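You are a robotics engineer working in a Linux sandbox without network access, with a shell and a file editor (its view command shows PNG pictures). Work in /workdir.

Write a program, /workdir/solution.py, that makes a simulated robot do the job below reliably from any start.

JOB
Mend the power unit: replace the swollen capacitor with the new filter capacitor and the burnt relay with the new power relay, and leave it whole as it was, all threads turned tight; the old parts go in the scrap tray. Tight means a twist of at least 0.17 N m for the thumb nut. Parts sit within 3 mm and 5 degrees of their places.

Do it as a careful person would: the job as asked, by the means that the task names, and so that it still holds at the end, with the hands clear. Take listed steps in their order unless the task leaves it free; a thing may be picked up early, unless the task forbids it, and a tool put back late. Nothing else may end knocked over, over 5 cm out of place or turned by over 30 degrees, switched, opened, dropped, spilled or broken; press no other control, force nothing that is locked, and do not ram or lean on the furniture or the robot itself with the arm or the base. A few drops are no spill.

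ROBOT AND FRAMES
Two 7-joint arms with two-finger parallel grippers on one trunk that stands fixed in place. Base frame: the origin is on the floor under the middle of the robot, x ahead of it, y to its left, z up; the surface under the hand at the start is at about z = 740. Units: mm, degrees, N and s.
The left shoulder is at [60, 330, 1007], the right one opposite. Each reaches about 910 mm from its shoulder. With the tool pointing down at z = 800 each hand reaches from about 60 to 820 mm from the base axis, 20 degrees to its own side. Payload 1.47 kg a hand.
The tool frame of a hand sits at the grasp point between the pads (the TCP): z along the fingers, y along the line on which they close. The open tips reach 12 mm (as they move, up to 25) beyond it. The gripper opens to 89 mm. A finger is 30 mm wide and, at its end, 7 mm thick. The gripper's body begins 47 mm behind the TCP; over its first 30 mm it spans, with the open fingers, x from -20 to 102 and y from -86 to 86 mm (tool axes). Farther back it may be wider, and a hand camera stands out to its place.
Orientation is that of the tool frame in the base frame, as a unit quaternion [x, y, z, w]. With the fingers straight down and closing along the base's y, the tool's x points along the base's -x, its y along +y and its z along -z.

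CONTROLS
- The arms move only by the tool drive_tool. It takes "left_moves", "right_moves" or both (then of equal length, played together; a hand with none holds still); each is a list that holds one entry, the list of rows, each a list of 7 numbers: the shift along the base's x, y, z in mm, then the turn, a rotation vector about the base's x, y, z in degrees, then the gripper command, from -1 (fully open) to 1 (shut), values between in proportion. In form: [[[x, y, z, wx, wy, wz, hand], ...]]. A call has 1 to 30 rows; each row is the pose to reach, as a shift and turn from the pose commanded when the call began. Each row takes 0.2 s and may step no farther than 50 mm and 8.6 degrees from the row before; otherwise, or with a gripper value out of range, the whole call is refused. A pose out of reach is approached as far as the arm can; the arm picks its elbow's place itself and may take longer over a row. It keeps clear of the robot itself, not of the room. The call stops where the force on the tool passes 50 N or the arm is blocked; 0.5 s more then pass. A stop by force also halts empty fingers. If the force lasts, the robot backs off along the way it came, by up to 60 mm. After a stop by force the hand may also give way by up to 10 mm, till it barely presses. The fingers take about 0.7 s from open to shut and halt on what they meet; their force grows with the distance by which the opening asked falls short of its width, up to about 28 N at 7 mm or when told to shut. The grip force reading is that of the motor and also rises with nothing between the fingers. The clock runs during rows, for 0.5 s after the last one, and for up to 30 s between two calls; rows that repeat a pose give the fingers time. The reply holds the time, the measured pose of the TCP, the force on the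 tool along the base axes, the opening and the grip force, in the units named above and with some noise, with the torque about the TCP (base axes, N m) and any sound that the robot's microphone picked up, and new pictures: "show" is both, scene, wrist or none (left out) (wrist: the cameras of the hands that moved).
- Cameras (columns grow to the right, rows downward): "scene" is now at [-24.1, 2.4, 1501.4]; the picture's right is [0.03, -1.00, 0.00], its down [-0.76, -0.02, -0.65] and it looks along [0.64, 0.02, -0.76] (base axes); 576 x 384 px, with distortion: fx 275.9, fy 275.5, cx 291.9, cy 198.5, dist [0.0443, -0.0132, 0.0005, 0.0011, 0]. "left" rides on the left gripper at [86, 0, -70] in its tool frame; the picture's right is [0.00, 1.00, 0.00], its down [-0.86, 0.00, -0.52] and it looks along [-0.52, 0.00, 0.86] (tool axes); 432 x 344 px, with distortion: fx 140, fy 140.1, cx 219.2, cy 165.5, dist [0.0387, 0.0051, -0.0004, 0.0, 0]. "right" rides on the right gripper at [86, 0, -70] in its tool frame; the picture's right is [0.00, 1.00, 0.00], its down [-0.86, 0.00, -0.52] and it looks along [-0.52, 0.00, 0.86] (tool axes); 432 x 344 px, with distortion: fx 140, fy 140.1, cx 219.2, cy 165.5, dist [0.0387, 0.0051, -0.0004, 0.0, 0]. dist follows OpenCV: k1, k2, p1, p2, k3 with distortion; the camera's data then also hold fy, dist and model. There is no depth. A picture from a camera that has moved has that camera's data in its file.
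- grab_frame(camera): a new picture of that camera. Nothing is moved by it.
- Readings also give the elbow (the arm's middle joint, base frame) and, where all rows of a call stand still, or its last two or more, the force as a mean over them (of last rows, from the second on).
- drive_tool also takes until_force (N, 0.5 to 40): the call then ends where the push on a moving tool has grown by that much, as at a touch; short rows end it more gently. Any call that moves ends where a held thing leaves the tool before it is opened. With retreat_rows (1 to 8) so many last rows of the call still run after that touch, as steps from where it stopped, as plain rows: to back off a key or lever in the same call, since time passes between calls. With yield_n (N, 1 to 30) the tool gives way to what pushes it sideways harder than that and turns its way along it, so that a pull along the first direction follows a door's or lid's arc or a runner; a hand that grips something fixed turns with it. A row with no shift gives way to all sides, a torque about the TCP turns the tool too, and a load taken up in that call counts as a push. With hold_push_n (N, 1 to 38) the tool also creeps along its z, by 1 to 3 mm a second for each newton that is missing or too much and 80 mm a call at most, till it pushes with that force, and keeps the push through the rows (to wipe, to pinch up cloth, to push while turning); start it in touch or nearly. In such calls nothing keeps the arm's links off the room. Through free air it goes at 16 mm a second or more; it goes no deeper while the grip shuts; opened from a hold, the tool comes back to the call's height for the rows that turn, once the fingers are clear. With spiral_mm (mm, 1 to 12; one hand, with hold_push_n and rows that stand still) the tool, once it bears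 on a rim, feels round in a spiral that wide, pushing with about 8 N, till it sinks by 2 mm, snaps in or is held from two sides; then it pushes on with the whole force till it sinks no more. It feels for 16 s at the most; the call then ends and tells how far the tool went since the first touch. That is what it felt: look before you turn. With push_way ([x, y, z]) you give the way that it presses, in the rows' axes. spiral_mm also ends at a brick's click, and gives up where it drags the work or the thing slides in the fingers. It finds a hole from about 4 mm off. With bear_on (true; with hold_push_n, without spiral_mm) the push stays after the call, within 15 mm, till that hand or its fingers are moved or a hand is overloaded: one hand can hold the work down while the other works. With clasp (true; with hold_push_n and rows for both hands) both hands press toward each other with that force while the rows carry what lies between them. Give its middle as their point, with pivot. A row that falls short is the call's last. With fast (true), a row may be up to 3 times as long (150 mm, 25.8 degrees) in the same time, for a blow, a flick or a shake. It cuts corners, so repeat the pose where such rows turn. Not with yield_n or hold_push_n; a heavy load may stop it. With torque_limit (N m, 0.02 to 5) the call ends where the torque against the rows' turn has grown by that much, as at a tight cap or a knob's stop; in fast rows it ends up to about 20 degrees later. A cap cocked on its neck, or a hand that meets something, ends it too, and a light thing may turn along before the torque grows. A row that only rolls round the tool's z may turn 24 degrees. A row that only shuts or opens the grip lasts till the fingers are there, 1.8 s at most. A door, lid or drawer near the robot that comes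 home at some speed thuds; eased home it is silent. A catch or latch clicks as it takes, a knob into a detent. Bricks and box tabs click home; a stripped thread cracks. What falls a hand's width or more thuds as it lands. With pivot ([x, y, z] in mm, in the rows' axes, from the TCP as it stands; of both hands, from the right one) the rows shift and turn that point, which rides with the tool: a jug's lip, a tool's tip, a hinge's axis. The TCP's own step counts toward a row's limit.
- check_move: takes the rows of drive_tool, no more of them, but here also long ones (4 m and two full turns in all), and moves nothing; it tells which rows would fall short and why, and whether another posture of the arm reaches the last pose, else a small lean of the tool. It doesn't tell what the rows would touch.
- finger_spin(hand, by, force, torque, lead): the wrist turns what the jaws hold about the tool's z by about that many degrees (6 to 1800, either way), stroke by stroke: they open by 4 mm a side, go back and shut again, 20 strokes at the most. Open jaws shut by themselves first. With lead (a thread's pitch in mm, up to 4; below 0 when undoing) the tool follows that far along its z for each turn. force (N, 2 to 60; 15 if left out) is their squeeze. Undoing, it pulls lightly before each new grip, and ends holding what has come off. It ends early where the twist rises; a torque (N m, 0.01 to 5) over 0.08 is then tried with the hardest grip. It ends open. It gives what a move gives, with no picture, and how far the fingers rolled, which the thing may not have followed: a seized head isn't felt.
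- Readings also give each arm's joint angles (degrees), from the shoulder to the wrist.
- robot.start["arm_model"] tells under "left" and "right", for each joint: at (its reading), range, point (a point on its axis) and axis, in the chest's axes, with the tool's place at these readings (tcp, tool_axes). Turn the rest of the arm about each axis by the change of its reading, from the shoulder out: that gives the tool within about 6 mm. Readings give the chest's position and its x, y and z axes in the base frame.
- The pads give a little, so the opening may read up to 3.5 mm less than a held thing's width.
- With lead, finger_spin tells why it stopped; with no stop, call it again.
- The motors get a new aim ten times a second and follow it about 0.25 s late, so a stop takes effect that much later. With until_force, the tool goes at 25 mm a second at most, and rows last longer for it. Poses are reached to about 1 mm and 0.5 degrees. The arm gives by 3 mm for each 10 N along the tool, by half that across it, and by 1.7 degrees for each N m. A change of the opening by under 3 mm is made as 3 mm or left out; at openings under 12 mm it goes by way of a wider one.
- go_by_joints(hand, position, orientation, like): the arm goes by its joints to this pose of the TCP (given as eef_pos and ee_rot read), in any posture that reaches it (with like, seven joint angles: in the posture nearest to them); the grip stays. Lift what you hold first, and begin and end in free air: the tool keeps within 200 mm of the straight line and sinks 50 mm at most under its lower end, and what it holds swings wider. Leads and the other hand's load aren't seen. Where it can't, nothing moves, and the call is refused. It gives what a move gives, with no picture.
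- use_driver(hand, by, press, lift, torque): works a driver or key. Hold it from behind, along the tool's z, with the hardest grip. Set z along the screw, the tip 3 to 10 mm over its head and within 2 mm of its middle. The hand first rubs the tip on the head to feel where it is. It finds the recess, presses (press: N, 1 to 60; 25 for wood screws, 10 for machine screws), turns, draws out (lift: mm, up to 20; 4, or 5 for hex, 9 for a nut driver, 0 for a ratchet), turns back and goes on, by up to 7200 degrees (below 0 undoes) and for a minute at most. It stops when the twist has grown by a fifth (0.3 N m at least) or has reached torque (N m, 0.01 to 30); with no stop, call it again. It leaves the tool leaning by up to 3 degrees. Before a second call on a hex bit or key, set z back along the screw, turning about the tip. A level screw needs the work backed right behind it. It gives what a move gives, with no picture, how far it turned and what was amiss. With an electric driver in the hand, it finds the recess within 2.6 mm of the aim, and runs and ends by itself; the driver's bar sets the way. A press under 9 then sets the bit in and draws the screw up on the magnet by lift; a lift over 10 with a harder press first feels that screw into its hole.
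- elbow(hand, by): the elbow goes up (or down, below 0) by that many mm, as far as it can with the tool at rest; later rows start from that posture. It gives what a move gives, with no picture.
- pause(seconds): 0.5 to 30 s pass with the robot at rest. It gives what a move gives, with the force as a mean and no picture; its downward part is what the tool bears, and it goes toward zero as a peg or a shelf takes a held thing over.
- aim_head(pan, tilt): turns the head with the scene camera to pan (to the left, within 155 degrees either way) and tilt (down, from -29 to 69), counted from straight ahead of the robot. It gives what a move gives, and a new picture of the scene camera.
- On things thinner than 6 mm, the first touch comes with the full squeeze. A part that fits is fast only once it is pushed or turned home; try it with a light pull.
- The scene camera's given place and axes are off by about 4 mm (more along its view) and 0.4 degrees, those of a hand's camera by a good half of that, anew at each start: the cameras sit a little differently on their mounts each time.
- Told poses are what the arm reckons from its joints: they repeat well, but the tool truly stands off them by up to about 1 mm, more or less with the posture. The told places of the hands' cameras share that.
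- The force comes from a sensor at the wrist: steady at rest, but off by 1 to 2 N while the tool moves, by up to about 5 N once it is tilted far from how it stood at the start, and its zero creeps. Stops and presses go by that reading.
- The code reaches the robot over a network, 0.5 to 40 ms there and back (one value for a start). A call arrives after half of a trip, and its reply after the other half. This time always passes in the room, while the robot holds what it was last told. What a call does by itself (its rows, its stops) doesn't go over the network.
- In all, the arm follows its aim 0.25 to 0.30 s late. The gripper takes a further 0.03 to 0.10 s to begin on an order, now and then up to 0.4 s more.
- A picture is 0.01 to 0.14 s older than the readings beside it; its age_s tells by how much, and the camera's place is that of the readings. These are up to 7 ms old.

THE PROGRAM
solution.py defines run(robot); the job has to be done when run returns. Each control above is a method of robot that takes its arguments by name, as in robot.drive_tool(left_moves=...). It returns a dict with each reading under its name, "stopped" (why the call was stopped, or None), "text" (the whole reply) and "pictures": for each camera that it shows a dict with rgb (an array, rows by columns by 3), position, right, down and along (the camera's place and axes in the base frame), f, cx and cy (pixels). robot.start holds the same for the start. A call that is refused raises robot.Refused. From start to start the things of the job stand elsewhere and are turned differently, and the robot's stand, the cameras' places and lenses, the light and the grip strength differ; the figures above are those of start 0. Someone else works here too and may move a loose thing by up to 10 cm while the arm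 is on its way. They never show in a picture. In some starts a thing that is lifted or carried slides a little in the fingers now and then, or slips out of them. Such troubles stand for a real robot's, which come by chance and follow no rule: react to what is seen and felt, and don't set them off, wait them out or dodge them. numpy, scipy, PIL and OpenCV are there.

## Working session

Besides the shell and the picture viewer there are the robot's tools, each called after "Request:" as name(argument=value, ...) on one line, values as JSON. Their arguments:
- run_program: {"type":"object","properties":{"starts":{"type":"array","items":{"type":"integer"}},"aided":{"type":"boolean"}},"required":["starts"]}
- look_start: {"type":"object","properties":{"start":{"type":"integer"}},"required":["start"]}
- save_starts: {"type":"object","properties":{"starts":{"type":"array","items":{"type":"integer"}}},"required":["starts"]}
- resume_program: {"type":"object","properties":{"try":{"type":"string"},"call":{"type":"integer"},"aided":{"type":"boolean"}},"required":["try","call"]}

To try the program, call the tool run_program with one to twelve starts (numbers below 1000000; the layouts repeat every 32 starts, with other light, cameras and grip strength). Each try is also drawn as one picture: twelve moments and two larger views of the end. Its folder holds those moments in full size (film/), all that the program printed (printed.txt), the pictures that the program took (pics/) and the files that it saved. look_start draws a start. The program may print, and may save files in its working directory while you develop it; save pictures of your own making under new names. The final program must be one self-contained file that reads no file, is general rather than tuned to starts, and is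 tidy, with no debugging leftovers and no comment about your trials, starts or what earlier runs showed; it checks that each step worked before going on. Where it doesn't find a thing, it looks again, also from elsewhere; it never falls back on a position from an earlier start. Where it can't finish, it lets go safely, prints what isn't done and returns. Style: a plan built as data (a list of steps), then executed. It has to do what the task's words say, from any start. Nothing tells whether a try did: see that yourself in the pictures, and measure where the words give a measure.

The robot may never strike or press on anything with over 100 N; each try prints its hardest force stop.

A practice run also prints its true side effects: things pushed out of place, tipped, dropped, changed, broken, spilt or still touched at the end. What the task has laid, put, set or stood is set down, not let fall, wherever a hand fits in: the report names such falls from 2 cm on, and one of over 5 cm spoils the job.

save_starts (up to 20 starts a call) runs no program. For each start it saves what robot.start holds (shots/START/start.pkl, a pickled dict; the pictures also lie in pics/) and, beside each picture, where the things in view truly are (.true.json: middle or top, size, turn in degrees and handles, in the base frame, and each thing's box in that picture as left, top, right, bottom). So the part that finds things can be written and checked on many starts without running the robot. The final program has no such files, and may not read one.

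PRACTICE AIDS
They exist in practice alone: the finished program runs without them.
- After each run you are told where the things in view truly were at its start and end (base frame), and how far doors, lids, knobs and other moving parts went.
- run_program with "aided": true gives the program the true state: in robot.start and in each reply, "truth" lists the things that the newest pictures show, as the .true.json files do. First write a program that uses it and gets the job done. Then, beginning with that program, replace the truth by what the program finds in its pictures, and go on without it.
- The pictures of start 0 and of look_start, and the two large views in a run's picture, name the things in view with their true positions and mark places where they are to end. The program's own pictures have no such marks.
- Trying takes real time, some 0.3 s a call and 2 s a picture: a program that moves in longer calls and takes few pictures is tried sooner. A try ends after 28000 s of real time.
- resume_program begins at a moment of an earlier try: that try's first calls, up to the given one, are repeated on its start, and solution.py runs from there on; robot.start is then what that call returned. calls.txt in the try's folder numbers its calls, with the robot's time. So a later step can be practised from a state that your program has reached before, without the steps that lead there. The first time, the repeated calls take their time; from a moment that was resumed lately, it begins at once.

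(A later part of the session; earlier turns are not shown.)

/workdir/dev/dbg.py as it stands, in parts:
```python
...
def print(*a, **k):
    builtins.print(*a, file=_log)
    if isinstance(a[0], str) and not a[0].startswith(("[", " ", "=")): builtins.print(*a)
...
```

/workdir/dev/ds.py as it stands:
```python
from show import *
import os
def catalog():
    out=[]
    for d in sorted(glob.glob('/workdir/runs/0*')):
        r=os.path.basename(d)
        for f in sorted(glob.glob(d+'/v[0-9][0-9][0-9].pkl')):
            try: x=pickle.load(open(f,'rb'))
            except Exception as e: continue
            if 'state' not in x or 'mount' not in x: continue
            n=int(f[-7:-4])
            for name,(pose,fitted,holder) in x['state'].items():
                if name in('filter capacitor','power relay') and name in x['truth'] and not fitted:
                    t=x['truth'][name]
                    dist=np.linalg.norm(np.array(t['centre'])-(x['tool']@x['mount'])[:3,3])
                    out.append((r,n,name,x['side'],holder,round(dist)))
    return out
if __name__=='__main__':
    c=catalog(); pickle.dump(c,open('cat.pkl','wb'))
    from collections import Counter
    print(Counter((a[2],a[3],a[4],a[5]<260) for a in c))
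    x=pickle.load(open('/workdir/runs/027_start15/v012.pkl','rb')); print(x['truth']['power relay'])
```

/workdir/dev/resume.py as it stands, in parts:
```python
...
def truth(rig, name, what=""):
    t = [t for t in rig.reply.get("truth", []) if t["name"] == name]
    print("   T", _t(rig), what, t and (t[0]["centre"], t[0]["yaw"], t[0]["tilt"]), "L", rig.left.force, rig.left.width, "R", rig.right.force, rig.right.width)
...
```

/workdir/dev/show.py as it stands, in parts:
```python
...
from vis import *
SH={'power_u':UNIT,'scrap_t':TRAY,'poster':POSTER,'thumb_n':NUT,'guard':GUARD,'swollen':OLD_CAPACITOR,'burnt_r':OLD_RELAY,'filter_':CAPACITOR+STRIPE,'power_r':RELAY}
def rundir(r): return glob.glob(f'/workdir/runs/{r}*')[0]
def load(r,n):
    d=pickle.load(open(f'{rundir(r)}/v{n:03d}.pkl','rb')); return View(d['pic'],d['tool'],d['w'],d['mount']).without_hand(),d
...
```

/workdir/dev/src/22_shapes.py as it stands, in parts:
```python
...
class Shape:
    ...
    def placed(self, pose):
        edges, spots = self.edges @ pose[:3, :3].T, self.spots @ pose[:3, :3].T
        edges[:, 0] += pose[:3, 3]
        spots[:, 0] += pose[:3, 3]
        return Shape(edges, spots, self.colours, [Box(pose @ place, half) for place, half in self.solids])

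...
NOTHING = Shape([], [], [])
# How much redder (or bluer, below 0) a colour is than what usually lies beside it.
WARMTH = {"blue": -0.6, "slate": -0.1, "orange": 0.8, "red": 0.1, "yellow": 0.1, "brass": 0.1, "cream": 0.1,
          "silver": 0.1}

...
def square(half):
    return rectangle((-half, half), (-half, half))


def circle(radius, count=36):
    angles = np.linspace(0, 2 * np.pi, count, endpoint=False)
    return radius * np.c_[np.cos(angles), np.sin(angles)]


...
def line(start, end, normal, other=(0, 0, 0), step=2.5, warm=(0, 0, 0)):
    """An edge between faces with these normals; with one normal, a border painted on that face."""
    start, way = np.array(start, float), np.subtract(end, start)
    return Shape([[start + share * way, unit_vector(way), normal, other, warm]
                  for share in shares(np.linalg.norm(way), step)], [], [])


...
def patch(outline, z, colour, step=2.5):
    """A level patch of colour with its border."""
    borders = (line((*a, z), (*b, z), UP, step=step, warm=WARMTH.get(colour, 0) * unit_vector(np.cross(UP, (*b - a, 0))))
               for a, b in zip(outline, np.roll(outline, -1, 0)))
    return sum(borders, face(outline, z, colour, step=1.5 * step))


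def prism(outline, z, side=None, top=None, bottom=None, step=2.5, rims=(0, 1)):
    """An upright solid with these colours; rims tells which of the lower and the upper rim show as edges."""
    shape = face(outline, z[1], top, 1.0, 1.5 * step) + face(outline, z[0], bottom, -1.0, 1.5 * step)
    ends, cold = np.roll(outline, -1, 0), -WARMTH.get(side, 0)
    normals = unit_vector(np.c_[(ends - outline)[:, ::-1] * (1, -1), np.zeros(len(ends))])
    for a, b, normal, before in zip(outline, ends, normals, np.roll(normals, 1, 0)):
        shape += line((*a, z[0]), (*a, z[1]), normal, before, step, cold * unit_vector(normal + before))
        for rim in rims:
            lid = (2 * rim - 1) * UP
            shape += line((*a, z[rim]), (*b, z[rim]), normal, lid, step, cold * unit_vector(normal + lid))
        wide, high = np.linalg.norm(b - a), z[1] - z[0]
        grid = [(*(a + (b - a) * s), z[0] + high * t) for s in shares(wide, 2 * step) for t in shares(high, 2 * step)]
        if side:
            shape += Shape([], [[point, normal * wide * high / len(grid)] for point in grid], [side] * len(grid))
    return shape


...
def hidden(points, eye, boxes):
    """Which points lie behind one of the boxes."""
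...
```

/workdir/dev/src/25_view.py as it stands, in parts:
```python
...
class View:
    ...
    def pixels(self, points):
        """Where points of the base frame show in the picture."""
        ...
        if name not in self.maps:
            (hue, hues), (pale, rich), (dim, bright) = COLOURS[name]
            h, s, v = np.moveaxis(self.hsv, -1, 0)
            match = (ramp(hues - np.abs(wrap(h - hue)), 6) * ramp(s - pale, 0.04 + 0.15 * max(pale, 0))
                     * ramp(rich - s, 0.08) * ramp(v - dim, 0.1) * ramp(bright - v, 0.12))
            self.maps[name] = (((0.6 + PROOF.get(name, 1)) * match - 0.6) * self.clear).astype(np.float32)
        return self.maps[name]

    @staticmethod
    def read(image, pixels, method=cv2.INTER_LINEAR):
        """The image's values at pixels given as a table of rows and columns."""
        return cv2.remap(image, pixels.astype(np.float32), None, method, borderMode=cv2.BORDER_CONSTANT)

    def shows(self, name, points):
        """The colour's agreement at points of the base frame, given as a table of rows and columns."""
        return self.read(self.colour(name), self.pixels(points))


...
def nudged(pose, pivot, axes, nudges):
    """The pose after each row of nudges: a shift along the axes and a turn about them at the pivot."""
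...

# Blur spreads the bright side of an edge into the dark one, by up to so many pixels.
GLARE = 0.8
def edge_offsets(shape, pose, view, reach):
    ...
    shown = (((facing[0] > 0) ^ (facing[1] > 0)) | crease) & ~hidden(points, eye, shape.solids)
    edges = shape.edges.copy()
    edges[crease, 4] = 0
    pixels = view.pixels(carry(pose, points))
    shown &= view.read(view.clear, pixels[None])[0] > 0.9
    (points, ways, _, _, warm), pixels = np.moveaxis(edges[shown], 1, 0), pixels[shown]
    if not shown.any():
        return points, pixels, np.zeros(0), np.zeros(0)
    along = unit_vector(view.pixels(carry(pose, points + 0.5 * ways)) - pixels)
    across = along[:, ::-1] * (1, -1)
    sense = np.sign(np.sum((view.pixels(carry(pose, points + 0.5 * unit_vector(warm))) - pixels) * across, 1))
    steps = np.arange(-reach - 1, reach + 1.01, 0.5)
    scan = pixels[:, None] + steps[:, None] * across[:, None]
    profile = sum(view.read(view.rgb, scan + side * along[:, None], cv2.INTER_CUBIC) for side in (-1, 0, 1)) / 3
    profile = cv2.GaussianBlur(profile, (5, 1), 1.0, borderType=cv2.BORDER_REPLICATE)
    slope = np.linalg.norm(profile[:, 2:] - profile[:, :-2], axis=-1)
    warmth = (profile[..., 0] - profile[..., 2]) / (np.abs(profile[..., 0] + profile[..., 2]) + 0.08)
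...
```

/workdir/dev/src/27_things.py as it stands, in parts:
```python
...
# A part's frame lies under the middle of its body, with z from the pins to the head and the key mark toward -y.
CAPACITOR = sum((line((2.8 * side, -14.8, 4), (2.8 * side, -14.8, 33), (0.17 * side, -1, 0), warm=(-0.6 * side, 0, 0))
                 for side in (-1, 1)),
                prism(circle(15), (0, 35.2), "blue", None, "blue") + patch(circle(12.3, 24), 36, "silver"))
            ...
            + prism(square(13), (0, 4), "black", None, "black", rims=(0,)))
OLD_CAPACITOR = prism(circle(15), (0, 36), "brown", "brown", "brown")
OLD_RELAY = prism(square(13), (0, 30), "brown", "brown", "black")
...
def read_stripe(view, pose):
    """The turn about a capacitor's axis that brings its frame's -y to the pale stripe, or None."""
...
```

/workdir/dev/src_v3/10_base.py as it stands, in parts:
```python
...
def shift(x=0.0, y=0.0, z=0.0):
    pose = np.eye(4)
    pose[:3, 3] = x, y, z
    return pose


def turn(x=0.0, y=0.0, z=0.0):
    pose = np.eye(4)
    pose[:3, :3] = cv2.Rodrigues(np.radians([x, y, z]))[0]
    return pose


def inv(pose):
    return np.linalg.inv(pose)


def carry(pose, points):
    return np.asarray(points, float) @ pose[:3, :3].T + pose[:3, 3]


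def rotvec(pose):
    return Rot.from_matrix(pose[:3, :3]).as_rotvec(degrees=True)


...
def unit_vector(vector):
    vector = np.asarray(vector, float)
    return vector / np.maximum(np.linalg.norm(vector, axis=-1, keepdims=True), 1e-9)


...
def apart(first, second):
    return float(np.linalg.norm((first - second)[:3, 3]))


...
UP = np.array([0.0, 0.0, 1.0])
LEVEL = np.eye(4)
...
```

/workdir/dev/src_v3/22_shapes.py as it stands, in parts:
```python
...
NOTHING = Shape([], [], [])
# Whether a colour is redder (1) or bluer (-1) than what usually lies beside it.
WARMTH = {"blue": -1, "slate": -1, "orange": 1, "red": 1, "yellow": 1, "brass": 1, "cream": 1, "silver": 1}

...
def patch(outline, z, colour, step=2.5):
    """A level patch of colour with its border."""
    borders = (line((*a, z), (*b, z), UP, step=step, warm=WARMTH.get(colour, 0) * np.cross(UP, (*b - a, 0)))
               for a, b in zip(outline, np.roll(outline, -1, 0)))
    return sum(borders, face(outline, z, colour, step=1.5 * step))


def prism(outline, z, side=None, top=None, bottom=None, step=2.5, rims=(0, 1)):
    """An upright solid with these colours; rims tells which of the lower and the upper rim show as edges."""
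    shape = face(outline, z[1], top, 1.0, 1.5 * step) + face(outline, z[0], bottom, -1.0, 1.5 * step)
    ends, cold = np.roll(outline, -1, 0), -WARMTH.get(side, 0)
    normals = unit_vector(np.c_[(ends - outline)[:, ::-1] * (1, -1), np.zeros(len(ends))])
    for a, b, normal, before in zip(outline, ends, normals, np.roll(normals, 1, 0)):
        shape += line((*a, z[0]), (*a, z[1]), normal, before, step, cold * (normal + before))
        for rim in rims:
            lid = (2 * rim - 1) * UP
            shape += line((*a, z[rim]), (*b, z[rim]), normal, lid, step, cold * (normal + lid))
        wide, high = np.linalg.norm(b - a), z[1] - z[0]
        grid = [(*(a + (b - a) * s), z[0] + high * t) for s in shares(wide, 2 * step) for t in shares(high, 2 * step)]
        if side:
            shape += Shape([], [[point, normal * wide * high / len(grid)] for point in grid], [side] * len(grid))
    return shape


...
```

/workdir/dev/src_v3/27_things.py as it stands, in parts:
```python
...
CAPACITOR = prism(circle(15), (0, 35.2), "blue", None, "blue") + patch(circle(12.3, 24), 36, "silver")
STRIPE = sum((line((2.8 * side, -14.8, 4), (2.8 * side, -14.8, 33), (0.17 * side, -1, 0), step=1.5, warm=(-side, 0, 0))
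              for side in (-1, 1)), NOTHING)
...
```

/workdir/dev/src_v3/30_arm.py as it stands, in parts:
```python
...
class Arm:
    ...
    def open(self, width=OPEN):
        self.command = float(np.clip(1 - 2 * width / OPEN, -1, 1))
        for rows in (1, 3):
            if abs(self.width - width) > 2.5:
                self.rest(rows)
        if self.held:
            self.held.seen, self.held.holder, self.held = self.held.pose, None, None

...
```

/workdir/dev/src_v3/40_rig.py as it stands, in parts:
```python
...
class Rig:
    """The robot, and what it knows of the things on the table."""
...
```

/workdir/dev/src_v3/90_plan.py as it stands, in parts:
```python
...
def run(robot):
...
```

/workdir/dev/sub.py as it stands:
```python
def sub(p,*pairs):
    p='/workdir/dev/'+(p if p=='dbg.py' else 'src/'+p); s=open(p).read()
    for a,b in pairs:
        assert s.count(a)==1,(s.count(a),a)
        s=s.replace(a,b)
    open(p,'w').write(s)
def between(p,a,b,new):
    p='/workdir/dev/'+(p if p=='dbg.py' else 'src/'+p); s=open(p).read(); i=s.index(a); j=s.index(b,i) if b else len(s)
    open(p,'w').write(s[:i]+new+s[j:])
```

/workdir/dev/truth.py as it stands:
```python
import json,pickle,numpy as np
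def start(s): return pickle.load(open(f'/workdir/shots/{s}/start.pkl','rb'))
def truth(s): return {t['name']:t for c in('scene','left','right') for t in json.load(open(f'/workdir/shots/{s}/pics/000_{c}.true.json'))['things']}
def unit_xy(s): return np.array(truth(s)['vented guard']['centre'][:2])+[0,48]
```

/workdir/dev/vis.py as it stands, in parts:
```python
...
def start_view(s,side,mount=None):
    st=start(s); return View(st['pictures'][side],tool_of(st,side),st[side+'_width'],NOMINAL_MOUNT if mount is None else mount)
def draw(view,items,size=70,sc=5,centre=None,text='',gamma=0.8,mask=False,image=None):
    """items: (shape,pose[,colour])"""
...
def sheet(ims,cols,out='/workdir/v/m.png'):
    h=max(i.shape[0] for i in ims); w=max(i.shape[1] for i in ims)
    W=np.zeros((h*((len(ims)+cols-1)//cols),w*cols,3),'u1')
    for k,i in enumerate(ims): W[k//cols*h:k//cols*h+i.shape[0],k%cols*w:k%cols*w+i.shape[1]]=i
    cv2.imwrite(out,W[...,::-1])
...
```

```bash
cd /workdir/dev; python3 - <<'E'
from sub import *
between('27_things.py','CAPACITOR = sum','OLD_CAPACITOR','''CAPACITOR = sum((line((3 * side, -14.6, 4), (3 * side, -14.6, 33), (0.17 * side, -1, 0), warm=(-0.6 * side, 0, 0))
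                 for side in (-1, 1)),
                prism(circle(14.75), (0.6, 35.3), "blue", None, "blue") + patch(circle(12.4, 24), 35.3, "silver"))
CAPACITOR.colours = np.where((CAPACITOR.spots[:, 0, 1] < -14.4) & (CAPACITOR.spots[:, 0, 2] > 3), "silver",
                             CAPACITOR.colours)
STRIPE = NOTHING
RELAY = sum((line((12.8, -12, 3.6), (12.8, 12, 3.6), (1, 0, 0), warm=0.3 * UP).placed(turn(z=angle))
             for angle in (0, 90, 180, 270)),
            prism(square(12.55), (3.6, 29.3), "orange", "orange", rims=(1,))
            + prism(square(12.55), (0, 3.6), "black", None, "black", rims=(0,)))
''')
E
export OMP_NUM_THREADS=1 OPENBLAS_NUM_THREADS=1; python3 ef.py "" "K=0.02" "K=0.02,sig=2.5" "K=0.02,sat=1.5" "K=0.02,eps=0.025" "K=0.02,gam=1.4" "K=0.02,reg=0.3"  "K=0.02,unit=0" "K=0.02,show=6"
```

```text
## {} 12s
citor ll bias 0.1 0.2 0.8 | pos 0.6 0.9 1.3 0.8 0.8 1.5 | tilt 1.0 1.0 1.1 1.0 1.4 1.7 | pins 0.4 0.6 1.0 0.5 0.6 1.4 | max 3 s 1.01
citor rl bias 0.3 -0.1 -0.1 | pos 0.9 1.9 1.3 1.5 2.1 1.2 | tilt 0.4 0.5 0.5 0.4 3.9 1.4 | pins 0.7 0.9 0.7 0.8 3.2 1.1 | max 4 s 1.15
citor rr bias -0.0 0.5 0.3 | pos 0.8 0.9 1.2 0.9 1.6 0.9 | tilt 0.7 0.7 0.7 0.6 5.7 1.1 | pins 0.5 0.6 0.6 0.6 3.4 0.8 | max 3 s 1.07
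relay ll bias 0.3 -0.1 0.2 | pos 0.6 1.1 0.9 0.8 1.7 1.2 | tilt 1.0 0.9 1.8 1.0 3.8 4.3 | pins 0.5 0.7 0.5 0.6 2.4 2.1 | max 4 s 1.20
relay rl bias 0.5 0.3 0.1 | pos 1.4 2.4 3.7 2.7 2.3 2.8 | tilt 0.3 0.4 0.5 0.2 5.5 7.4 | pins 1.1 1.3 1.4 1.6 3.2 4.2 | max 6 s 1.03
relay rr bias -0.5 0.1 -0.2 | pos 1.5 1.8 2.0 1.7 2.2 4.3 | tilt 1.2 1.4 1.0 1.3 2.5 12.9 | pins 1.1 1.2 1.4 1.2 1.3 8.1 | max 8 s 1.39
## {'K': 0.02} 12s
citor ll bias -0.0 0.3 0.7 | pos 0.8 0.9 1.4 1.1 0.9 1.3 | tilt 1.2 1.2 1.6 1.3 1.4 1.6 | pins 0.8 0.6 1.3 0.9 0.8 1.2 | max 4 s 1.03
citor rl bias 0.4 -0.1 -0.1 | pos 1.1 1.6 1.2 1.6 2.0 1.6 | tilt 0.4 0.5 0.5 0.5 3.9 1.8 | pins 0.8 0.9 0.9 0.8 3.2 1.8 | max 4 s 1.17
citor rr bias -0.1 0.5 0.3 | pos 0.9 0.9 1.1 1.0 1.2 1.0 | tilt 0.7 0.7 0.7 0.7 3.0 1.1 | pins 0.6 0.6 0.6 0.6 1.9 0.9 | max 3 s 1.08
relay ll bias 0.4 -0.1 0.2 | pos 0.7 1.1 0.9 0.9 1.6 1.0 | tilt 1.0 1.9 1.9 1.0 3.2 2.1 | pins 0.5 0.8 0.5 0.6 1.9 0.7 | max 4 s 1.21
relay rl bias 0.9 0.2 0.3 | pos 1.9 3.0 3.1 2.9 4.0 2.9 | tilt 0.5 0.6 0.8 0.5 4.9 7.0 | pins 1.3 1.6 1.6 1.6 3.1 4.0 | max 7 s 1.07
relay rr bias -0.4 -0.1 -0.3 | pos 1.7 1.8 5.7 2.3 1.9 4.4 | tilt 1.5 1.5 7.7 5.8 2.0 13.0 | pins 1.3 1.2 6.4 3.3 1.4 8.1 | max 14 s 1.44
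## {'K': 0.02, 'sig': 2.5} 12s
citor ll bias 0.1 0.1 1.0 | pos 0.7 0.9 1.4 1.1 1.2 1.5 | tilt 1.2 1.3 1.6 1.5 1.7 1.7 | pins 0.5 0.7 1.5 1.1 1.1 1.3 | max 4 s 1.17
citor rl bias 0.5 -0.1 0.1 | pos 1.2 1.7 1.5 1.6 1.3 1.3 | tilt 0.5 0.5 0.3 0.4 1.0 1.3 | pins 0.8 0.9 0.8 0.9 1.0 1.3 | max 3 s 1.40
citor rr bias -0.1 0.6 0.3 | pos 0.9 1.0 1.6 1.0 1.7 1.4 | tilt 0.7 0.7 1.1 0.6 3.7 3.2 | pins 0.6 0.6 0.5 0.6 1.8 2.2 | max 6 s 1.07
relay ll bias 0.3 -0.1 -0.0 | pos 1.1 1.1 1.0 0.8 3.8 1.2 | tilt 1.9 1.9 2.0 1.1 7.9 2.1 | pins 0.6 0.7 0.6 0.7 1.7 0.8 | max 12 s 1.54
relay rl bias 0.5 0.2 0.3 | pos 1.9 2.9 4.7 3.5 4.2 3.0 | tilt 0.5 0.7 5.2 7.6 4.7 5.4 | pins 1.1 1.4 3.4 5.1 3.0 3.7 | max 9 s 1.16
relay rr bias -1.2 0.2 -1.7 | pos 2.8 2.5 9.2 2.8 3.1 7.1 | tilt 4.9 5.4 10.1 5.9 2.7 12.8 | pins 3.9 3.8 9.1 3.3 1.3 9.5 | max 17 s 1.70
## {'K': 0.02, 'sat': 1.5} 11s
citor ll bias -0.5 0.5 0.8 | pos 1.1 1.6 2.8 1.8 1.6 2.1 | tilt 0.9 1.3 1.6 1.3 1.5 1.8 | pins 0.5 1.1 2.2 1.2 1.2 1.8 | max 5 s 0.91
citor rl bias 0.3 -0.2 -0.4 | pos 0.9 2.3 1.7 2.1 2.3 2.2 | tilt 1.0 0.9 0.7 0.9 3.9 3.6 | pins 0.9 1.2 1.3 1.2 3.3 2.4 | max 4 s 0.90
citor rr bias 0.1 0.4 0.1 | pos 0.8 1.0 1.3 0.9 1.7 0.9 | tilt 0.8 0.8 0.8 0.6 5.0 1.5 | pins 0.6 0.8 0.6 0.7 3.0 1.0 | max 4 s 0.82
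relay ll bias -0.1 0.1 0.0 | pos 0.5 1.0 1.4 0.8 1.2 1.3 | tilt 1.1 0.5 1.2 1.2 5.4 3.4 | pins 0.6 0.7 0.8 0.6 2.7 1.7 | max 2 s 0.97
relay rl bias 1.2 -0.0 0.2 | pos 2.4 2.7 2.7 3.5 3.4 2.7 | tilt 0.5 0.6 1.0 1.2 4.6 5.7 | pins 1.4 1.6 1.7 1.9 3.1 3.3 | max 5 s 0.85
relay rr bias -0.4 0.2 -0.4 | pos 1.1 1.5 2.5 1.7 1.8 4.4 | tilt 1.2 1.3 1.7 1.1 2.1 12.9 | pins 1.1 1.2 1.4 1.2 1.2 7.9 | max 9 s 1.04
## {'K': 0.02, 'eps': 0.025} 12s
citor ll bias 0.0 0.2 0.9 | pos 0.7 0.9 1.6 0.9 1.3 1.5 | tilt 1.0 1.2 1.5 1.1 1.6 1.9 | pins 0.4 0.6 1.4 0.6 1.2 1.5 | max 4 s 0.95
citor rl bias 0.3 -0.0 -0.2 | pos 1.0 1.6 1.2 1.6 1.9 1.2 | tilt 0.5 0.5 0.4 0.5 3.8 1.4 | pins 0.8 0.9 0.7 0.9 3.1 1.2 | max 4 s 1.11
citor rr bias -0.1 0.5 0.3 | pos 0.9 1.0 1.2 1.0 1.2 0.9 | tilt 0.7 0.7 0.7 0.7 3.1 0.9 | pins 0.6 0.6 0.6 0.6 1.9 0.7 | max 3 s 1.00
relay ll bias 0.3 -0.1 0.2 | pos 0.7 0.9 1.0 0.8 1.6 1.2 | tilt 1.0 1.0 1.9 1.0 3.5 2.4 | pins 0.5 0.6 0.6 0.6 2.0 1.1 | max 4 s 1.02
relay rl bias 0.9 0.2 0.1 | pos 2.0 3.1 3.9 2.8 3.7 2.7 | tilt 0.5 0.6 3.8 0.2 4.7 7.1 | pins 1.4 1.6 2.7 1.6 2.9 4.0 | max 7 s 1.03
relay rr bias -0.4 0.0 -0.1 | pos 1.5 1.7 8.5 2.3 1.9 6.3 | tilt 1.4 1.5 8.4 5.9 1.9 14.1 | pins 1.2 1.3 7.7 3.3 1.3 9.8 | max 18 s 1.33
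## {'K': 0.02, 'gam': 1.4} 12s
citor ll bias -0.2 0.3 0.8 | pos 0.9 1.1 1.6 1.1 1.1 1.1 | tilt 1.0 1.0 1.1 1.1 1.3 1.1 | pins 0.5 0.6 1.1 0.5 0.5 0.6 | max 3 s 1.05
citor rl bias 0.4 -0.1 -0.2 | pos 1.1 1.6 1.4 1.3 2.1 1.6 | tilt 0.6 0.7 0.5 0.7 3.9 2.4 | pins 0.8 1.0 0.8 0.9 3.3 2.2 | max 4 s 1.18
citor rr bias -0.1 0.6 0.2 | pos 1.0 1.0 1.2 1.0 1.1 0.9 | tilt 0.8 0.7 0.8 0.7 2.3 1.2 | pins 0.6 0.6 0.6 0.6 1.4 0.9 | max 3 s 1.13
relay ll bias 0.0 0.1 -0.1 | pos 0.6 0.9 0.9 0.7 0.9 1.0 | tilt 0.9 0.9 0.9 0.9 1.9 2.5 | pins 0.5 0.6 0.6 0.5 1.0 1.3 | max 2 s 1.24
relay rl bias 1.0 0.3 0.2 | pos 1.9 3.0 2.8 3.0 3.0 3.1 | tilt 0.4 1.5 0.7 0.8 5.2 5.0 | pins 1.3 1.8 1.6 1.7 3.2 3.5 | max 5 s 1.17
relay rr bias -0.6 0.3 -0.2 | pos 1.5 1.7 1.7 2.3 1.8 4.4 | tilt 1.4 1.4 1.4 6.0 2.0 13.2 | pins 1.2 1.2 1.2 3.2 1.3 8.1 | max 8 s 1.50
## {'K': 0.02, 'reg': 0.3} 57s
citor ll bias 0.0 0.3 0.7 | pos 0.9 0.9 1.5 1.0 0.8 1.5 | tilt 1.3 1.2 1.5 1.2 1.4 1.6 | pins 0.9 0.6 1.4 0.9 0.6 1.3 | max 4 s 1.18
citor rl bias 0.5 -0.1 -0.1 | pos 1.2 1.7 1.4 1.6 1.9 1.2 | tilt 0.5 0.5 0.5 0.5 3.8 1.6 | pins 0.8 0.9 0.8 0.9 3.2 1.3 | max 4 s 1.19
citor rr bias -0.1 0.6 0.3 | pos 1.0 1.0 1.1 1.0 1.4 1.0 | tilt 0.8 0.8 0.8 0.7 4.0 0.9 | pins 0.6 0.6 0.6 0.6 2.2 0.7 | max 4 s 1.13
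relay ll bias 0.4 -0.1 0.2 | pos 0.7 0.9 0.9 1.0 1.1 1.2 | tilt 1.0 1.0 1.9 1.9 2.2 2.0 | pins 0.5 0.6 0.6 0.6 1.3 0.7 | max 3 s 1.42
relay rl bias 0.5 0.3 0.1 | pos 1.8 2.2 4.1 2.9 3.5 2.8 | tilt 0.4 0.6 4.4 0.7 4.5 7.2 | pins 1.2 1.5 3.0 1.6 2.8 4.1 | max 7 s 1.30
relay rr bias -0.4 -0.0 -0.3 | pos 1.7 1.8 2.3 2.4 1.8 4.4 | tilt 1.4 1.5 1.9 6.1 2.0 13.0 | pins 1.3 1.3 1.3 3.2 1.3 8.0 | max 9 s 1.69
## {'K': 0.02, 'unit': 0} 12s
citor ll bias -0.1 0.3 0.6 | pos 1.0 1.0 1.6 0.9 1.0 1.6 | tilt 1.2 1.2 1.5 1.2 1.4 1.7 | pins 0.8 0.7 1.5 0.6 0.6 1.5 | max 4 s 1.01
citor rl bias 0.5 0.1 -0.2 | pos 1.2 2.4 1.7 2.1 3.6 1.4 | tilt 0.6 0.7 0.8 0.6 4.8 1.9 | pins 0.9 1.3 1.1 1.0 3.2 1.8 | max 6 s 1.17
citor rr bias -0.0 0.5 0.3 | pos 0.9 0.9 1.1 1.0 1.2 8.1 | tilt 0.7 0.7 0.8 0.7 2.8 12.4 | pins 0.6 0.6 0.6 0.6 1.5 11.4 | max 13 s 0.86
relay ll bias 0.3 -0.0 0.2 | pos 0.6 0.8 0.9 0.8 1.5 1.3 | tilt 1.0 1.0 1.9 1.0 3.2 2.4 | pins 0.5 0.6 0.5 0.6 2.1 1.1 | max 4 s 1.19
relay rl bias 0.6 0.2 0.3 | pos 1.8 3.3 3.1 2.8 4.0 3.1 | tilt 0.5 2.1 0.5 2.5 4.5 6.1 | pins 1.2 2.7 1.2 2.6 2.8 3.9 | max 8 s 1.04
relay rr bias -0.4 0.0 -0.3 | pos 1.6 1.8 1.8 3.3 1.9 10.6 | tilt 1.5 1.5 1.4 2.1 2.0 16.2 | pins 1.3 1.3 1.3 2.8 1.4 12.6 | max 14 s 1.24
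## {'K': 0.02, 'show': 6} 12s
citor ll bias -0.0 0.3 0.7 | pos 0.8 0.9 1.4 1.1 0.9 1.3 | tilt 1.2 1.2 1.6 1.3 1.4 1.6 | pins 0.8 0.6 1.3 0.9 0.8 1.2 | max 4 s 1.03
citor rl bias 0.4 -0.1 -0.1 | pos 1.1 1.6 1.2 1.6 2.0 1.6 | tilt 0.4 0.5 0.5 0.5 3.9 1.8 | pins 0.8 0.9 0.9 0.8 3.2 1.8 | max 4 s 1.17
citor rr bias -0.1 0.5 0.3 | pos 0.9 0.9 1.1 1.0 1.2 1.0 | tilt 0.7 0.7 0.7 0.7 3.0 1.1 | pins 0.6 0.6 0.6 0.6 1.9 0.9 | max 3 s 1.08
relay ll bias 0.4 -0.1 0.2 | pos 0.7 1.1 0.9 0.9 1.6 1.0 | tilt 1.0 1.9 1.9 1.0 3.2 2.1 | pins 0.5 0.8 0.5 0.6 1.9 0.7 | max 4 s 1.21
relay rl bias 0.9 0.2 0.3 | pos 1.9 3.0 3.1 2.9 4.0 2.9 | tilt 0.5 0.6 0.8 0.5 4.9 7.0 | pins 1.3 1.6 1.6 1.6 3.1 4.0 | max 7 s 1.07
relay rr bias -0.4 -0.1 -0.3 | pos 1.7 1.8 5.7 2.3 1.9 4.4 | tilt 1.5 1.5 7.7 5.8 2.0 13.0 | pins 1.3 1.2 6.4 3.3 1.4 8.1 | max 14 s 1.44
```

```bash
cd /workdir/dev; python3 - <<'E'
from vis import *
ims=[]
for s in (15,16,27,9,18,13):
    T=truth(s); n='power relay' if s in(15,16,27) else 'filter capacitor'
    print(s,T[n],{k:(t['centre'],t['size'],t['yaw']) for k,t in T.items() if 'hold' in k or 'parts' in k})
    for side in('left',):
        v=start_view(s,side); c=v.pixels(np.array(T[n]['centre'])); ims.append(draw(v,[],70,5,centre=c,text=f'{s} {side}'))
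sheet(ims,3)
E
```

```text
15 {'name': 'power relay', 'centre': [746.0, 214.0, 755.0], 'size': [26.0, 26.0, 38.0], 'yaw': -50.0, 'tilt': 90, 'foot_top_z': [740.0, 771.0], 'box': [320, 205, 331, 210]} {}
16 {'name': 'power relay', 'centre': [626.0, 234.0, 756.0], 'size': [26.0, 26.0, 38.0], 'yaw': -82.0, 'tilt': 95, 'foot_top_z': [740.0, 773.0], 'box': [299, 179, 314, 192]} {'spares holder': ([675.0, 287.0, 747.0], [72.0, 124.0, 15.0], -82.0)}
27 {'name': 'power relay', 'centre': [600.0, 275.0, 758.0], 'size': [26.0, 26.0, 38.0], 'yaw': -56.0, 'tilt': 90, 'foot_top_z': [745.0, 771.0], 'box': [359, 170, 384, 185]} {'spares holder': ([585.0, 304.0, 747.0], [72.0, 124.0, 15.0], -86.0)}
9 {'name': 'filter capacitor', 'centre': [555.0, 461.0, 755.0], 'size': [30.0, 30.0, 44.0], 'yaw': 102.0, 'tilt': 90, 'foot_top_z': [739.0, 771.0], 'box': [387, 163, 408, 178]} {'spares holder': ([652.0, 317.0, 747.0], [72.0, 124.0, 15.0], -100.0)}
18 {'name': 'filter capacitor', 'centre': [609.0, 268.0, 755.0], 'size': [30.0, 30.0, 44.0], 'yaw': -92.0, 'tilt': 90, 'foot_top_z': [737.0, 772.0], 'box': [363, 178, 386, 196]} {'spares holder': ([533.0, 238.0, 747.0], [72.0, 124.0, 15.0], -85.0)}
13 {'name': 'filter capacitor', 'centre': [725.0, 274.0, 755.0], 'size': [30.0, 30.0, 44.0], 'yaw': -4.0, 'tilt': 90, 'foot_top_z': [740.0, 770.0], 'box': [330, 205, 348, 217]} {'spares holder': ([492.0, 314.0, 747.0], [72.0, 124.0, 15.0], -115.0)}
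```

View /workdir/v/m.png

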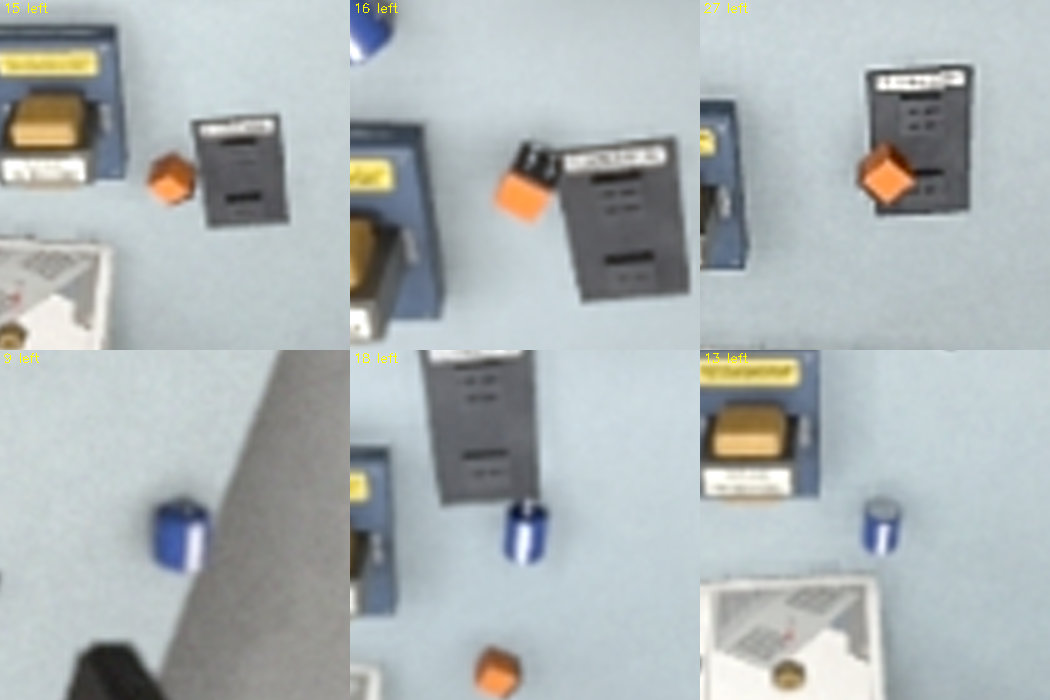

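```bash
cd /workdir/dev; python3 - <<'E'
from sub import *
sub('25_view.py',
('''    @staticmethod
    def read(''','''    def outlines(self):
        """A map of twice the size that peaks on edges, faint or strong, and tells which way they run."""
        if "outlines" not in self.maps:
            large = cv2.resize(self.rgb, None, fx=2, fy=2, interpolation=cv2.INTER_CUBIC)
            light = cv2.GaussianBlur(np.maximum(large, 0.01) ** 1.5, (0, 0), 1.0)
            dx, dy = (cv2.Sobel(light, -1, *order, scale=0.25) for order in ((1, 0), (0, 1)))
            xx, yy, xy = (dx * dx).sum(-1), (dy * dy).sum(-1), (dx * dy).sum(-1)
            around = cv2.GaussianBlur(xx + yy, (0, 0), 3.0) + 0.001 * light.mean(-1) ** (2 / 3)
            self.maps["outlines"] = np.dstack([xx - yy, 2 * xy]) / around[..., None]
        return self.maps["outlines"]

    @staticmethod
    def read('''))
between('25_view.py','# Blur spreads','    along = unit_vector(view.pixels','''def edges_in_sight(shape, pose, view):
    """The shape's outlines, creases and painted borders that face the camera."""
    eye = carry(inv(pose), view.eye)
    points, _, first, second, _ = np.moveaxis(shape.edges, 1, 0)
    facing = np.array([np.sum(normal * unit_vector(eye - points), 1) for normal in (first, second)])
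    crease = (np.sum(first * second, 1) < 0.7) & (facing.min(0) > 0.2)
    return shape.edges[(((facing[0] > 0) ^ (facing[1] > 0)) | crease) & ~hidden(points, eye, shape.solids)]


def trace(shape, pose, views, spread, axes=LEVEL):
    """Search round a pose for the one whose edges the pictures show best. It must fit clearly better to lie far off.

    Colours play no part, as a glossy thing takes on those of its surroundings when seen from close by.
    """
    random, spread, sights = np.random.default_rng(1), np.array(spread, float), []
    for view in views:
        points, ways = np.moveaxis(edges_in_sight(shape, pose, view)[:, :2], 1, 0)
        x, y = (view.pixels(carry(pose, points + ways)) - view.pixels(carry(pose, points))).T
        lengths = np.hypot(x, y) + 1e-6
        sights.append((view, points, np.c_[y * y - x * x, -2 * x * y] / lengths[:, None] / lengths.sum()))
    nudges = random.normal(size=(1500, 6)) * random.uniform(0.1, 1.5, (1500, 1))
    for jitter in 0.25 * 0.65 ** np.arange(7):
        poses = nudged(pose, shape.middle, axes, nudges * spread)
        scores = -0.03 * np.sum(np.log1p((4 * nudges) ** 2) + 0.3 * nudges ** 2, 1)
        for view, points, weights in sights:
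            pixels = view.pixels(points @ poses[:, :3, :3].transpose(0, 2, 1) + poses[:, None, :3, 3])
            scores += np.einsum("nec,ec->n", view.read(view.outlines(), 2 * pixels + 0.5), weights)
        best = nudges[np.argsort(-scores)[:40]]
        one, other = best[random.integers(40, size=(2, 400))]
        nudges = np.vstack([best, np.repeat(best, 10, 0) + 0.5 * (one - other) * (jitter < 0.15)
                            + jitter * random.normal(size=(400, 6)) * random.uniform(size=(400, 1))])
    return poses[scores.argmax()]


# Blur spreads the bright side of an edge into the dark one, by up to so many pixels.
GLARE = 0.8


def edge_offsets(shape, pose, view, reach):
    """The shape's points on edges in sight, their normals in the picture, and where the picture has an edge."""
    edges = edges_in_sight(shape, pose, view)
    pixels = view.pixels(carry(pose, edges[:, 0]))
    shown = view.read(view.clear, pixels[None])[0] > 0.9 if len(edges) else []
    (points, ways, _, _, warm), pixels = np.moveaxis(edges[shown], 1, 0), pixels[shown]
    if not len(points):
        return points, pixels, np.zeros(0), np.zeros(0)
''')
sub('22_shapes.py',
('''# How much redder (or bluer, below 0) a colour is than what usually lies beside it.
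WARMTH = {"blue": -0.6, "slate": -0.1, "orange": 0.8, "red": 0.1, "yellow": 0.1, "brass": 0.1, "cream": 0.1,
          "silver": 0.1}''','''# Whether a colour is redder (1) or bluer (-1) than what usually lies beside it.
WARMTH = {"blue": -1, "slate": -1, "orange": 1, "red": 1, "yellow": 1, "brass": 1, "cream": 1, "silver": 1}'''),
('cold * unit_vector(normal + before))','cold * (normal + before))'),
('cold * unit_vector(normal + lid))','cold * (normal + lid))'),
('warm=WARMTH.get(colour, 0) * unit_vector(np.cross(UP, (*b - a, 0))))','warm=WARMTH.get(colour, 0) * np.cross(UP, (*b - a, 0)))'))
sub('27_things.py',('warm=(-0.6 * side, 0, 0)','warm=(-side, 0, 0)'),('warm=0.3 * UP','warm=UP'),('STRIPE = NOTHING\n',''))
E
sed -i 's/CAPACITOR+STRIPE/CAPACITOR/' show.py
cat > hb4.py <<'E'
from hb2 import *
PS=[(0,0,0),(3,0,0),(-4,5,0),(5,4,0),(0,0,9),(3,3,-8)]
ALL=pickle.load(open('hb.pkl','rb'))
def one(c):
    v,d=load(c['r'],c['n']); sh=CAPACITOR if 'cap' in c['name'] else RELAY; ax=c['ax']; out=[]; ref=c['ref']; vs=[v]
    own=c['holder']==c['side']
    if not own:
        m=[k for k in ALL if k['r']==c['r'] and k['name']==c['name'] and k['side']==k['holder']=='left' and k['n']<c['n'] and apart(k['ax'],ax)<1]
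        if m: vs.append(load(c['r'],m[-1]['n'])[0])
    if 'cap' in c['name'] and c['holder']=='left':
        a=read_stripe(vs[-1],ref)
        if a is not None: ref=ref@turn(z=a)
    for x,z,t in PS:
        piv=shift(z=10); P=ax@shift(x,0,z)@piv@turn(y=t)@inv(piv)@inv(ax)@ref
        P=trace(sh,P,vs,(5,.4,5,.6,7,.6) if own else (5,1.5,5,.6,7,.6),ax)
        out.append(np.r_[(carry(P,c['cen'])-carry(ref,c['cen']))@ax[:3,:3],(rotvec(P@inv(ref))@ax[:3,:3])[1],(carry(P,(0,0,-8))-carry(ref,(0,0,-8)))@ref[:3,:3]])
    return np.array(out)
if __name__=='__main__':
    t=time.time()
    with mp.Pool(2) as pool: O=pool.map(one,D)
    for name in('filter capacitor','power relay'):
        for sh in(('left','left'),('right','left'),('right','right')):
            E=np.array([o for c,o in zip(D,O) if c['name']==name and (c['side'],c['holder'])==sh])
            r=lambda a:' '.join('%.1f'%x for x in a)
            print(name[-5:],sh[0][0]+sh[1][0],'bias',r(E[:,0,[0,2,3]].mean(0)),'| pos',r(np.sqrt((E[...,:3]**2).sum(-1).mean(0))),'| tilt',r(np.sqrt((E[...,3]**2).mean(0))),'| pins',r(np.sqrt((E[...,4:6]**2).sum(-1).mean(0))),'| max %.0f'%np.sqrt((E[...,:3]**2).sum(-1).max()))
    print(time.time()-t)
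E
export OMP_NUM_THREADS=1 OPENBLAS_NUM_THREADS=1; python3 hb4.py
```

```text
citor ll bias -0.1 0.3 0.8 | pos 0.7 0.8 2.9 1.4 1.0 1.2 | tilt 1.0 1.1 1.6 1.3 1.4 1.5 | pins 0.4 0.5 2.0 1.2 0.6 1.1 | max 7
citor rl bias 0.2 -0.2 0.1 | pos 0.8 0.9 0.7 0.9 1.0 1.0 | tilt 0.8 0.8 0.7 0.8 1.1 1.1 | pins 0.6 0.6 0.4 0.6 0.9 0.8 | max 2
citor rr bias -0.0 0.5 0.2 | pos 0.8 0.9 1.8 1.0 1.9 1.0 | tilt 0.7 1.0 1.5 0.7 6.8 0.8 | pins 0.5 0.9 0.6 0.6 4.3 0.6 | max 5
relay ll bias 0.1 0.0 -0.0 | pos 0.5 0.9 1.3 0.8 1.4 0.7 | tilt 0.9 1.0 1.0 0.9 4.9 2.5 | pins 0.4 0.6 0.8 0.4 2.5 1.3 | max 3
relay rl bias -0.1 0.3 0.1 | pos 0.7 0.7 0.9 0.8 1.3 1.4 | tilt 0.8 0.8 1.1 0.8 4.8 5.2 | pins 0.7 0.8 0.9 0.7 2.6 2.8 | max 2
relay rr bias -0.5 0.2 -0.2 | pos 1.4 1.5 2.0 3.0 2.8 2.0 | tilt 1.4 1.3 1.1 2.2 3.4 6.6 | pins 1.1 1.1 1.2 3.2 3.5 3.2 | max 7
10.453307390213013
```

```bash
cd /workdir/dev; cat > hb5.py <<'E'
from hb import *
import multiprocessing as mp
class R0: start=dict(start(0))
def cases():
    out=[];cnt={}
    for d in sorted(glob.glob('/workdir/runs/0*')):
        r=os.path.basename(d)
        for f in sorted(glob.glob(d+'/v[0-9][0-9][0-9].pkl')):
            x=pickle.load(open(f,'rb'))
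            if 'state' not in x or 'mount' not in x: continue
            for name,tn in(('guard','vented guard'),('thumb nut','thumb nut'),('swollen capacitor',)*2,('burnt relay',)*2):
                pose,fit,h=x['state'][name]
                if h==x['side'] and tn in x['truth']: out.append((r,int(f[-7:-4]),name,tn))
    return out
def one(a):
    r,n,name,tn=a; v,d=load(r,n); g=Rig(R0); p=g.pieces[name]; ax=d['tool']; P=d['state'][name][0]; cen=(0,0,(p.length-p.pins)/2); t=d['truth'][tn]
    off=(np.array(t['centre'])-carry(P,cen))@ax[:3,:3]; off[1]=0; ref=shift(*ax[:3,:3]@off)@P; out=[]
    for x,z,k in [(0,0,0),(3,0,0),(-4,5,0),(5,4,0),(0,0,7)]:
        piv=shift(z=10); Q=trace(p.shape,ax@shift(x,0,z)@piv@turn(y=k)@inv(piv)@inv(ax)@ref,[v],(5,.4,5,.6,7,.6),ax)
        out.append(np.r_[((carry(Q,cen)-carry(ref,cen))@ax[:3,:3])[[0,2]],(rotvec(Q@inv(ref))@ax[:3,:3])[1]])
        if len(out)==1: im=draw(v,[(p.shape,Q)],(200 if name=='guard' else 64),200/(200 if name=='guard' else 64),text=f'{r[:3]} {n}')
    print(r,n,name[-5:],'off',off[[0,2]].round(1),'t',t['tilt'],' | '.join('%.1f %.1f %.0f'%tuple(o) for o in out)); return im
if __name__=='__main__':
    C=cases(); C.sort(key=lambda a:a[2]); sheet([one(a) for a in C],8)
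E
python3 hb5.py
```

```text
021_start1 33 relay off [-1.   1.5] t 0 -4.1 4.4 0 | -1.6 3.4 3 | -4.4 4.8 1 | -4.1 4.5 0 | -0.8 3.0 4
024_start0 18 relay off [-2.1  2.1] t 25 -2.5 2.9 0 | -2.3 2.7 0 | -2.7 3.1 0 | -2.7 3.2 1 | -2.1 2.4 0
026_start2 18 relay off [-1.   0.9] t 25 -2.6 2.3 1 | -2.2 2.0 1 | -3.6 3.2 1 | -2.9 2.7 1 | -2.8 2.6 1
012_start0 6 guard off [ 0.6 -0.1] t 0 -0.0 0.5 0 | 0.0 0.6 0 | -0.2 0.7 0 | -0.1 0.6 0 | -0.2 0.7 0
013_start0 6 guard off [ 1.3 -0.1] t 0 -0.1 0.7 -0 | -0.1 0.7 -0 | 0.0 0.6 -0 | -0.0 0.6 -0 | -0.5 0.9 -1
024_start0 29 guard off [-0.4 -0.3] t 1 0.0 0.7 0 | 0.1 0.6 0 | -0.2 0.8 0 | 0.1 0.6 0 | 0.0 0.8 0
024_start0 30 guard off [-0.1 -1. ] t 0 0.1 1.1 0 | 0.2 1.0 0 | 0.1 1.0 0 | 0.1 1.1 0 | -0.0 0.9 0
026_start2 29 guard off [-0.  6.] t 0 -0.2 0.8 -0 | -0.3 1.0 -0 | -0.3 0.9 -0 | -0.3 1.0 -0 | -0.2 0.8 -0
026_start2 30 guard off [-0.4 -0.1] t 0 0.4 0.1 0 | 0.5 0.1 0 | 0.3 0.1 0 | 0.5 0.1 0 | 0.5 0.1 0
012_start0 8 citor off [-0.1  2.7] t 0 -1.8 1.4 -2 | -1.8 1.6 -2 | -2.7 2.2 -3 | -2.3 1.9 -3 | -2.3 2.0 -2
012_start0 9 citor off [-0.2  2. ] t 0 -2.3 2.6 -3 | -2.6 2.8 -3 | -4.0 4.0 3 | -3.0 3.2 -3 | -0.9 1.8 5
013_start0 8 citor off [-0.5  1.9] t 0 -1.7 1.8 -2 | -1.7 1.9 -2 | -2.6 2.7 -3 | -2.1 2.3 -2 | -2.1 2.3 4
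013_start0 9 citor off [-0.4  2. ] t 0 -1.9 2.1 -2 | -2.0 2.3 -3 | -3.1 3.0 -3 | -2.0 2.2 -2 | -1.2 1.7 5
015_start1 6 citor off [-1.9  1.8] t 25 -1.1 2.1 -1 | -1.2 2.2 -1 | -1.7 2.7 -0 | -1.6 2.6 -0 | -1.2 2.3 -0
022_start0 6 citor off [-2.2  1.4] t 25 -1.6 2.2 -1 | -1.8 2.3 -1 | -2.2 2.7 -0 | -1.9 2.4 -1 | -1.4 2.0 -1
026_start2 8 citor off [-1.3  0.3] t 25 -0.8 1.4 -1 | -0.7 1.3 -1 | -1.3 1.8 -1 | -1.5 2.1 -1 | -0.7 1.4 -1
012_start0 4 b nut off [ 0.7 -1.9] t 1 -0.5 0.6 1 | -0.1 0.3 2 | -3.1 2.9 0 | -0.7 0.8 1 | 0.5 -0.2 4
013_start0 4 b nut off [0.7 0.6] t 1 -1.0 0.6 -0 | -1.0 0.7 -0 | -3.7 3.3 -2 | -2.2 1.9 -1 | 0.4 -0.5 5
013_start2 4 b nut off [ 0.8 -1. ] t 1 0.0 -0.1 2 | -0.1 0.0 2 | -1.8 1.6 0 | -0.6 0.5 1 | 0.6 -0.7 3
024_start0 33 b nut off [-0.5 -0.7] t 0 0.1 0.6 2 | 0.2 0.5 2 | -2.8 3.3 0 | -0.7 1.4 2 | 0.5 0.3 3
024_start0 34 b nut off [-0.6 -0.1] t 0 0.3 0.4 1 | 1.0 -0.2 1 | -3.1 3.5 -0 | 0.2 0.5 1 | 1.3 -0.4 3
026_start2 37 b nut off [-0.7  0.1] t 1 -0.2 0.4 -1 | -0.0 0.2 -1 | -3.8 3.8 -2 | -1.0 1.3 -1 | 0.6 -0.1 2
026_start2 38 b nut off [0.6 0.3] t 1 -0.4 0.0 1 | -0.2 -0.1 1 | -3.9 3.2 -1 | -1.0 0.5 1 | 0.3 -0.5 3
```

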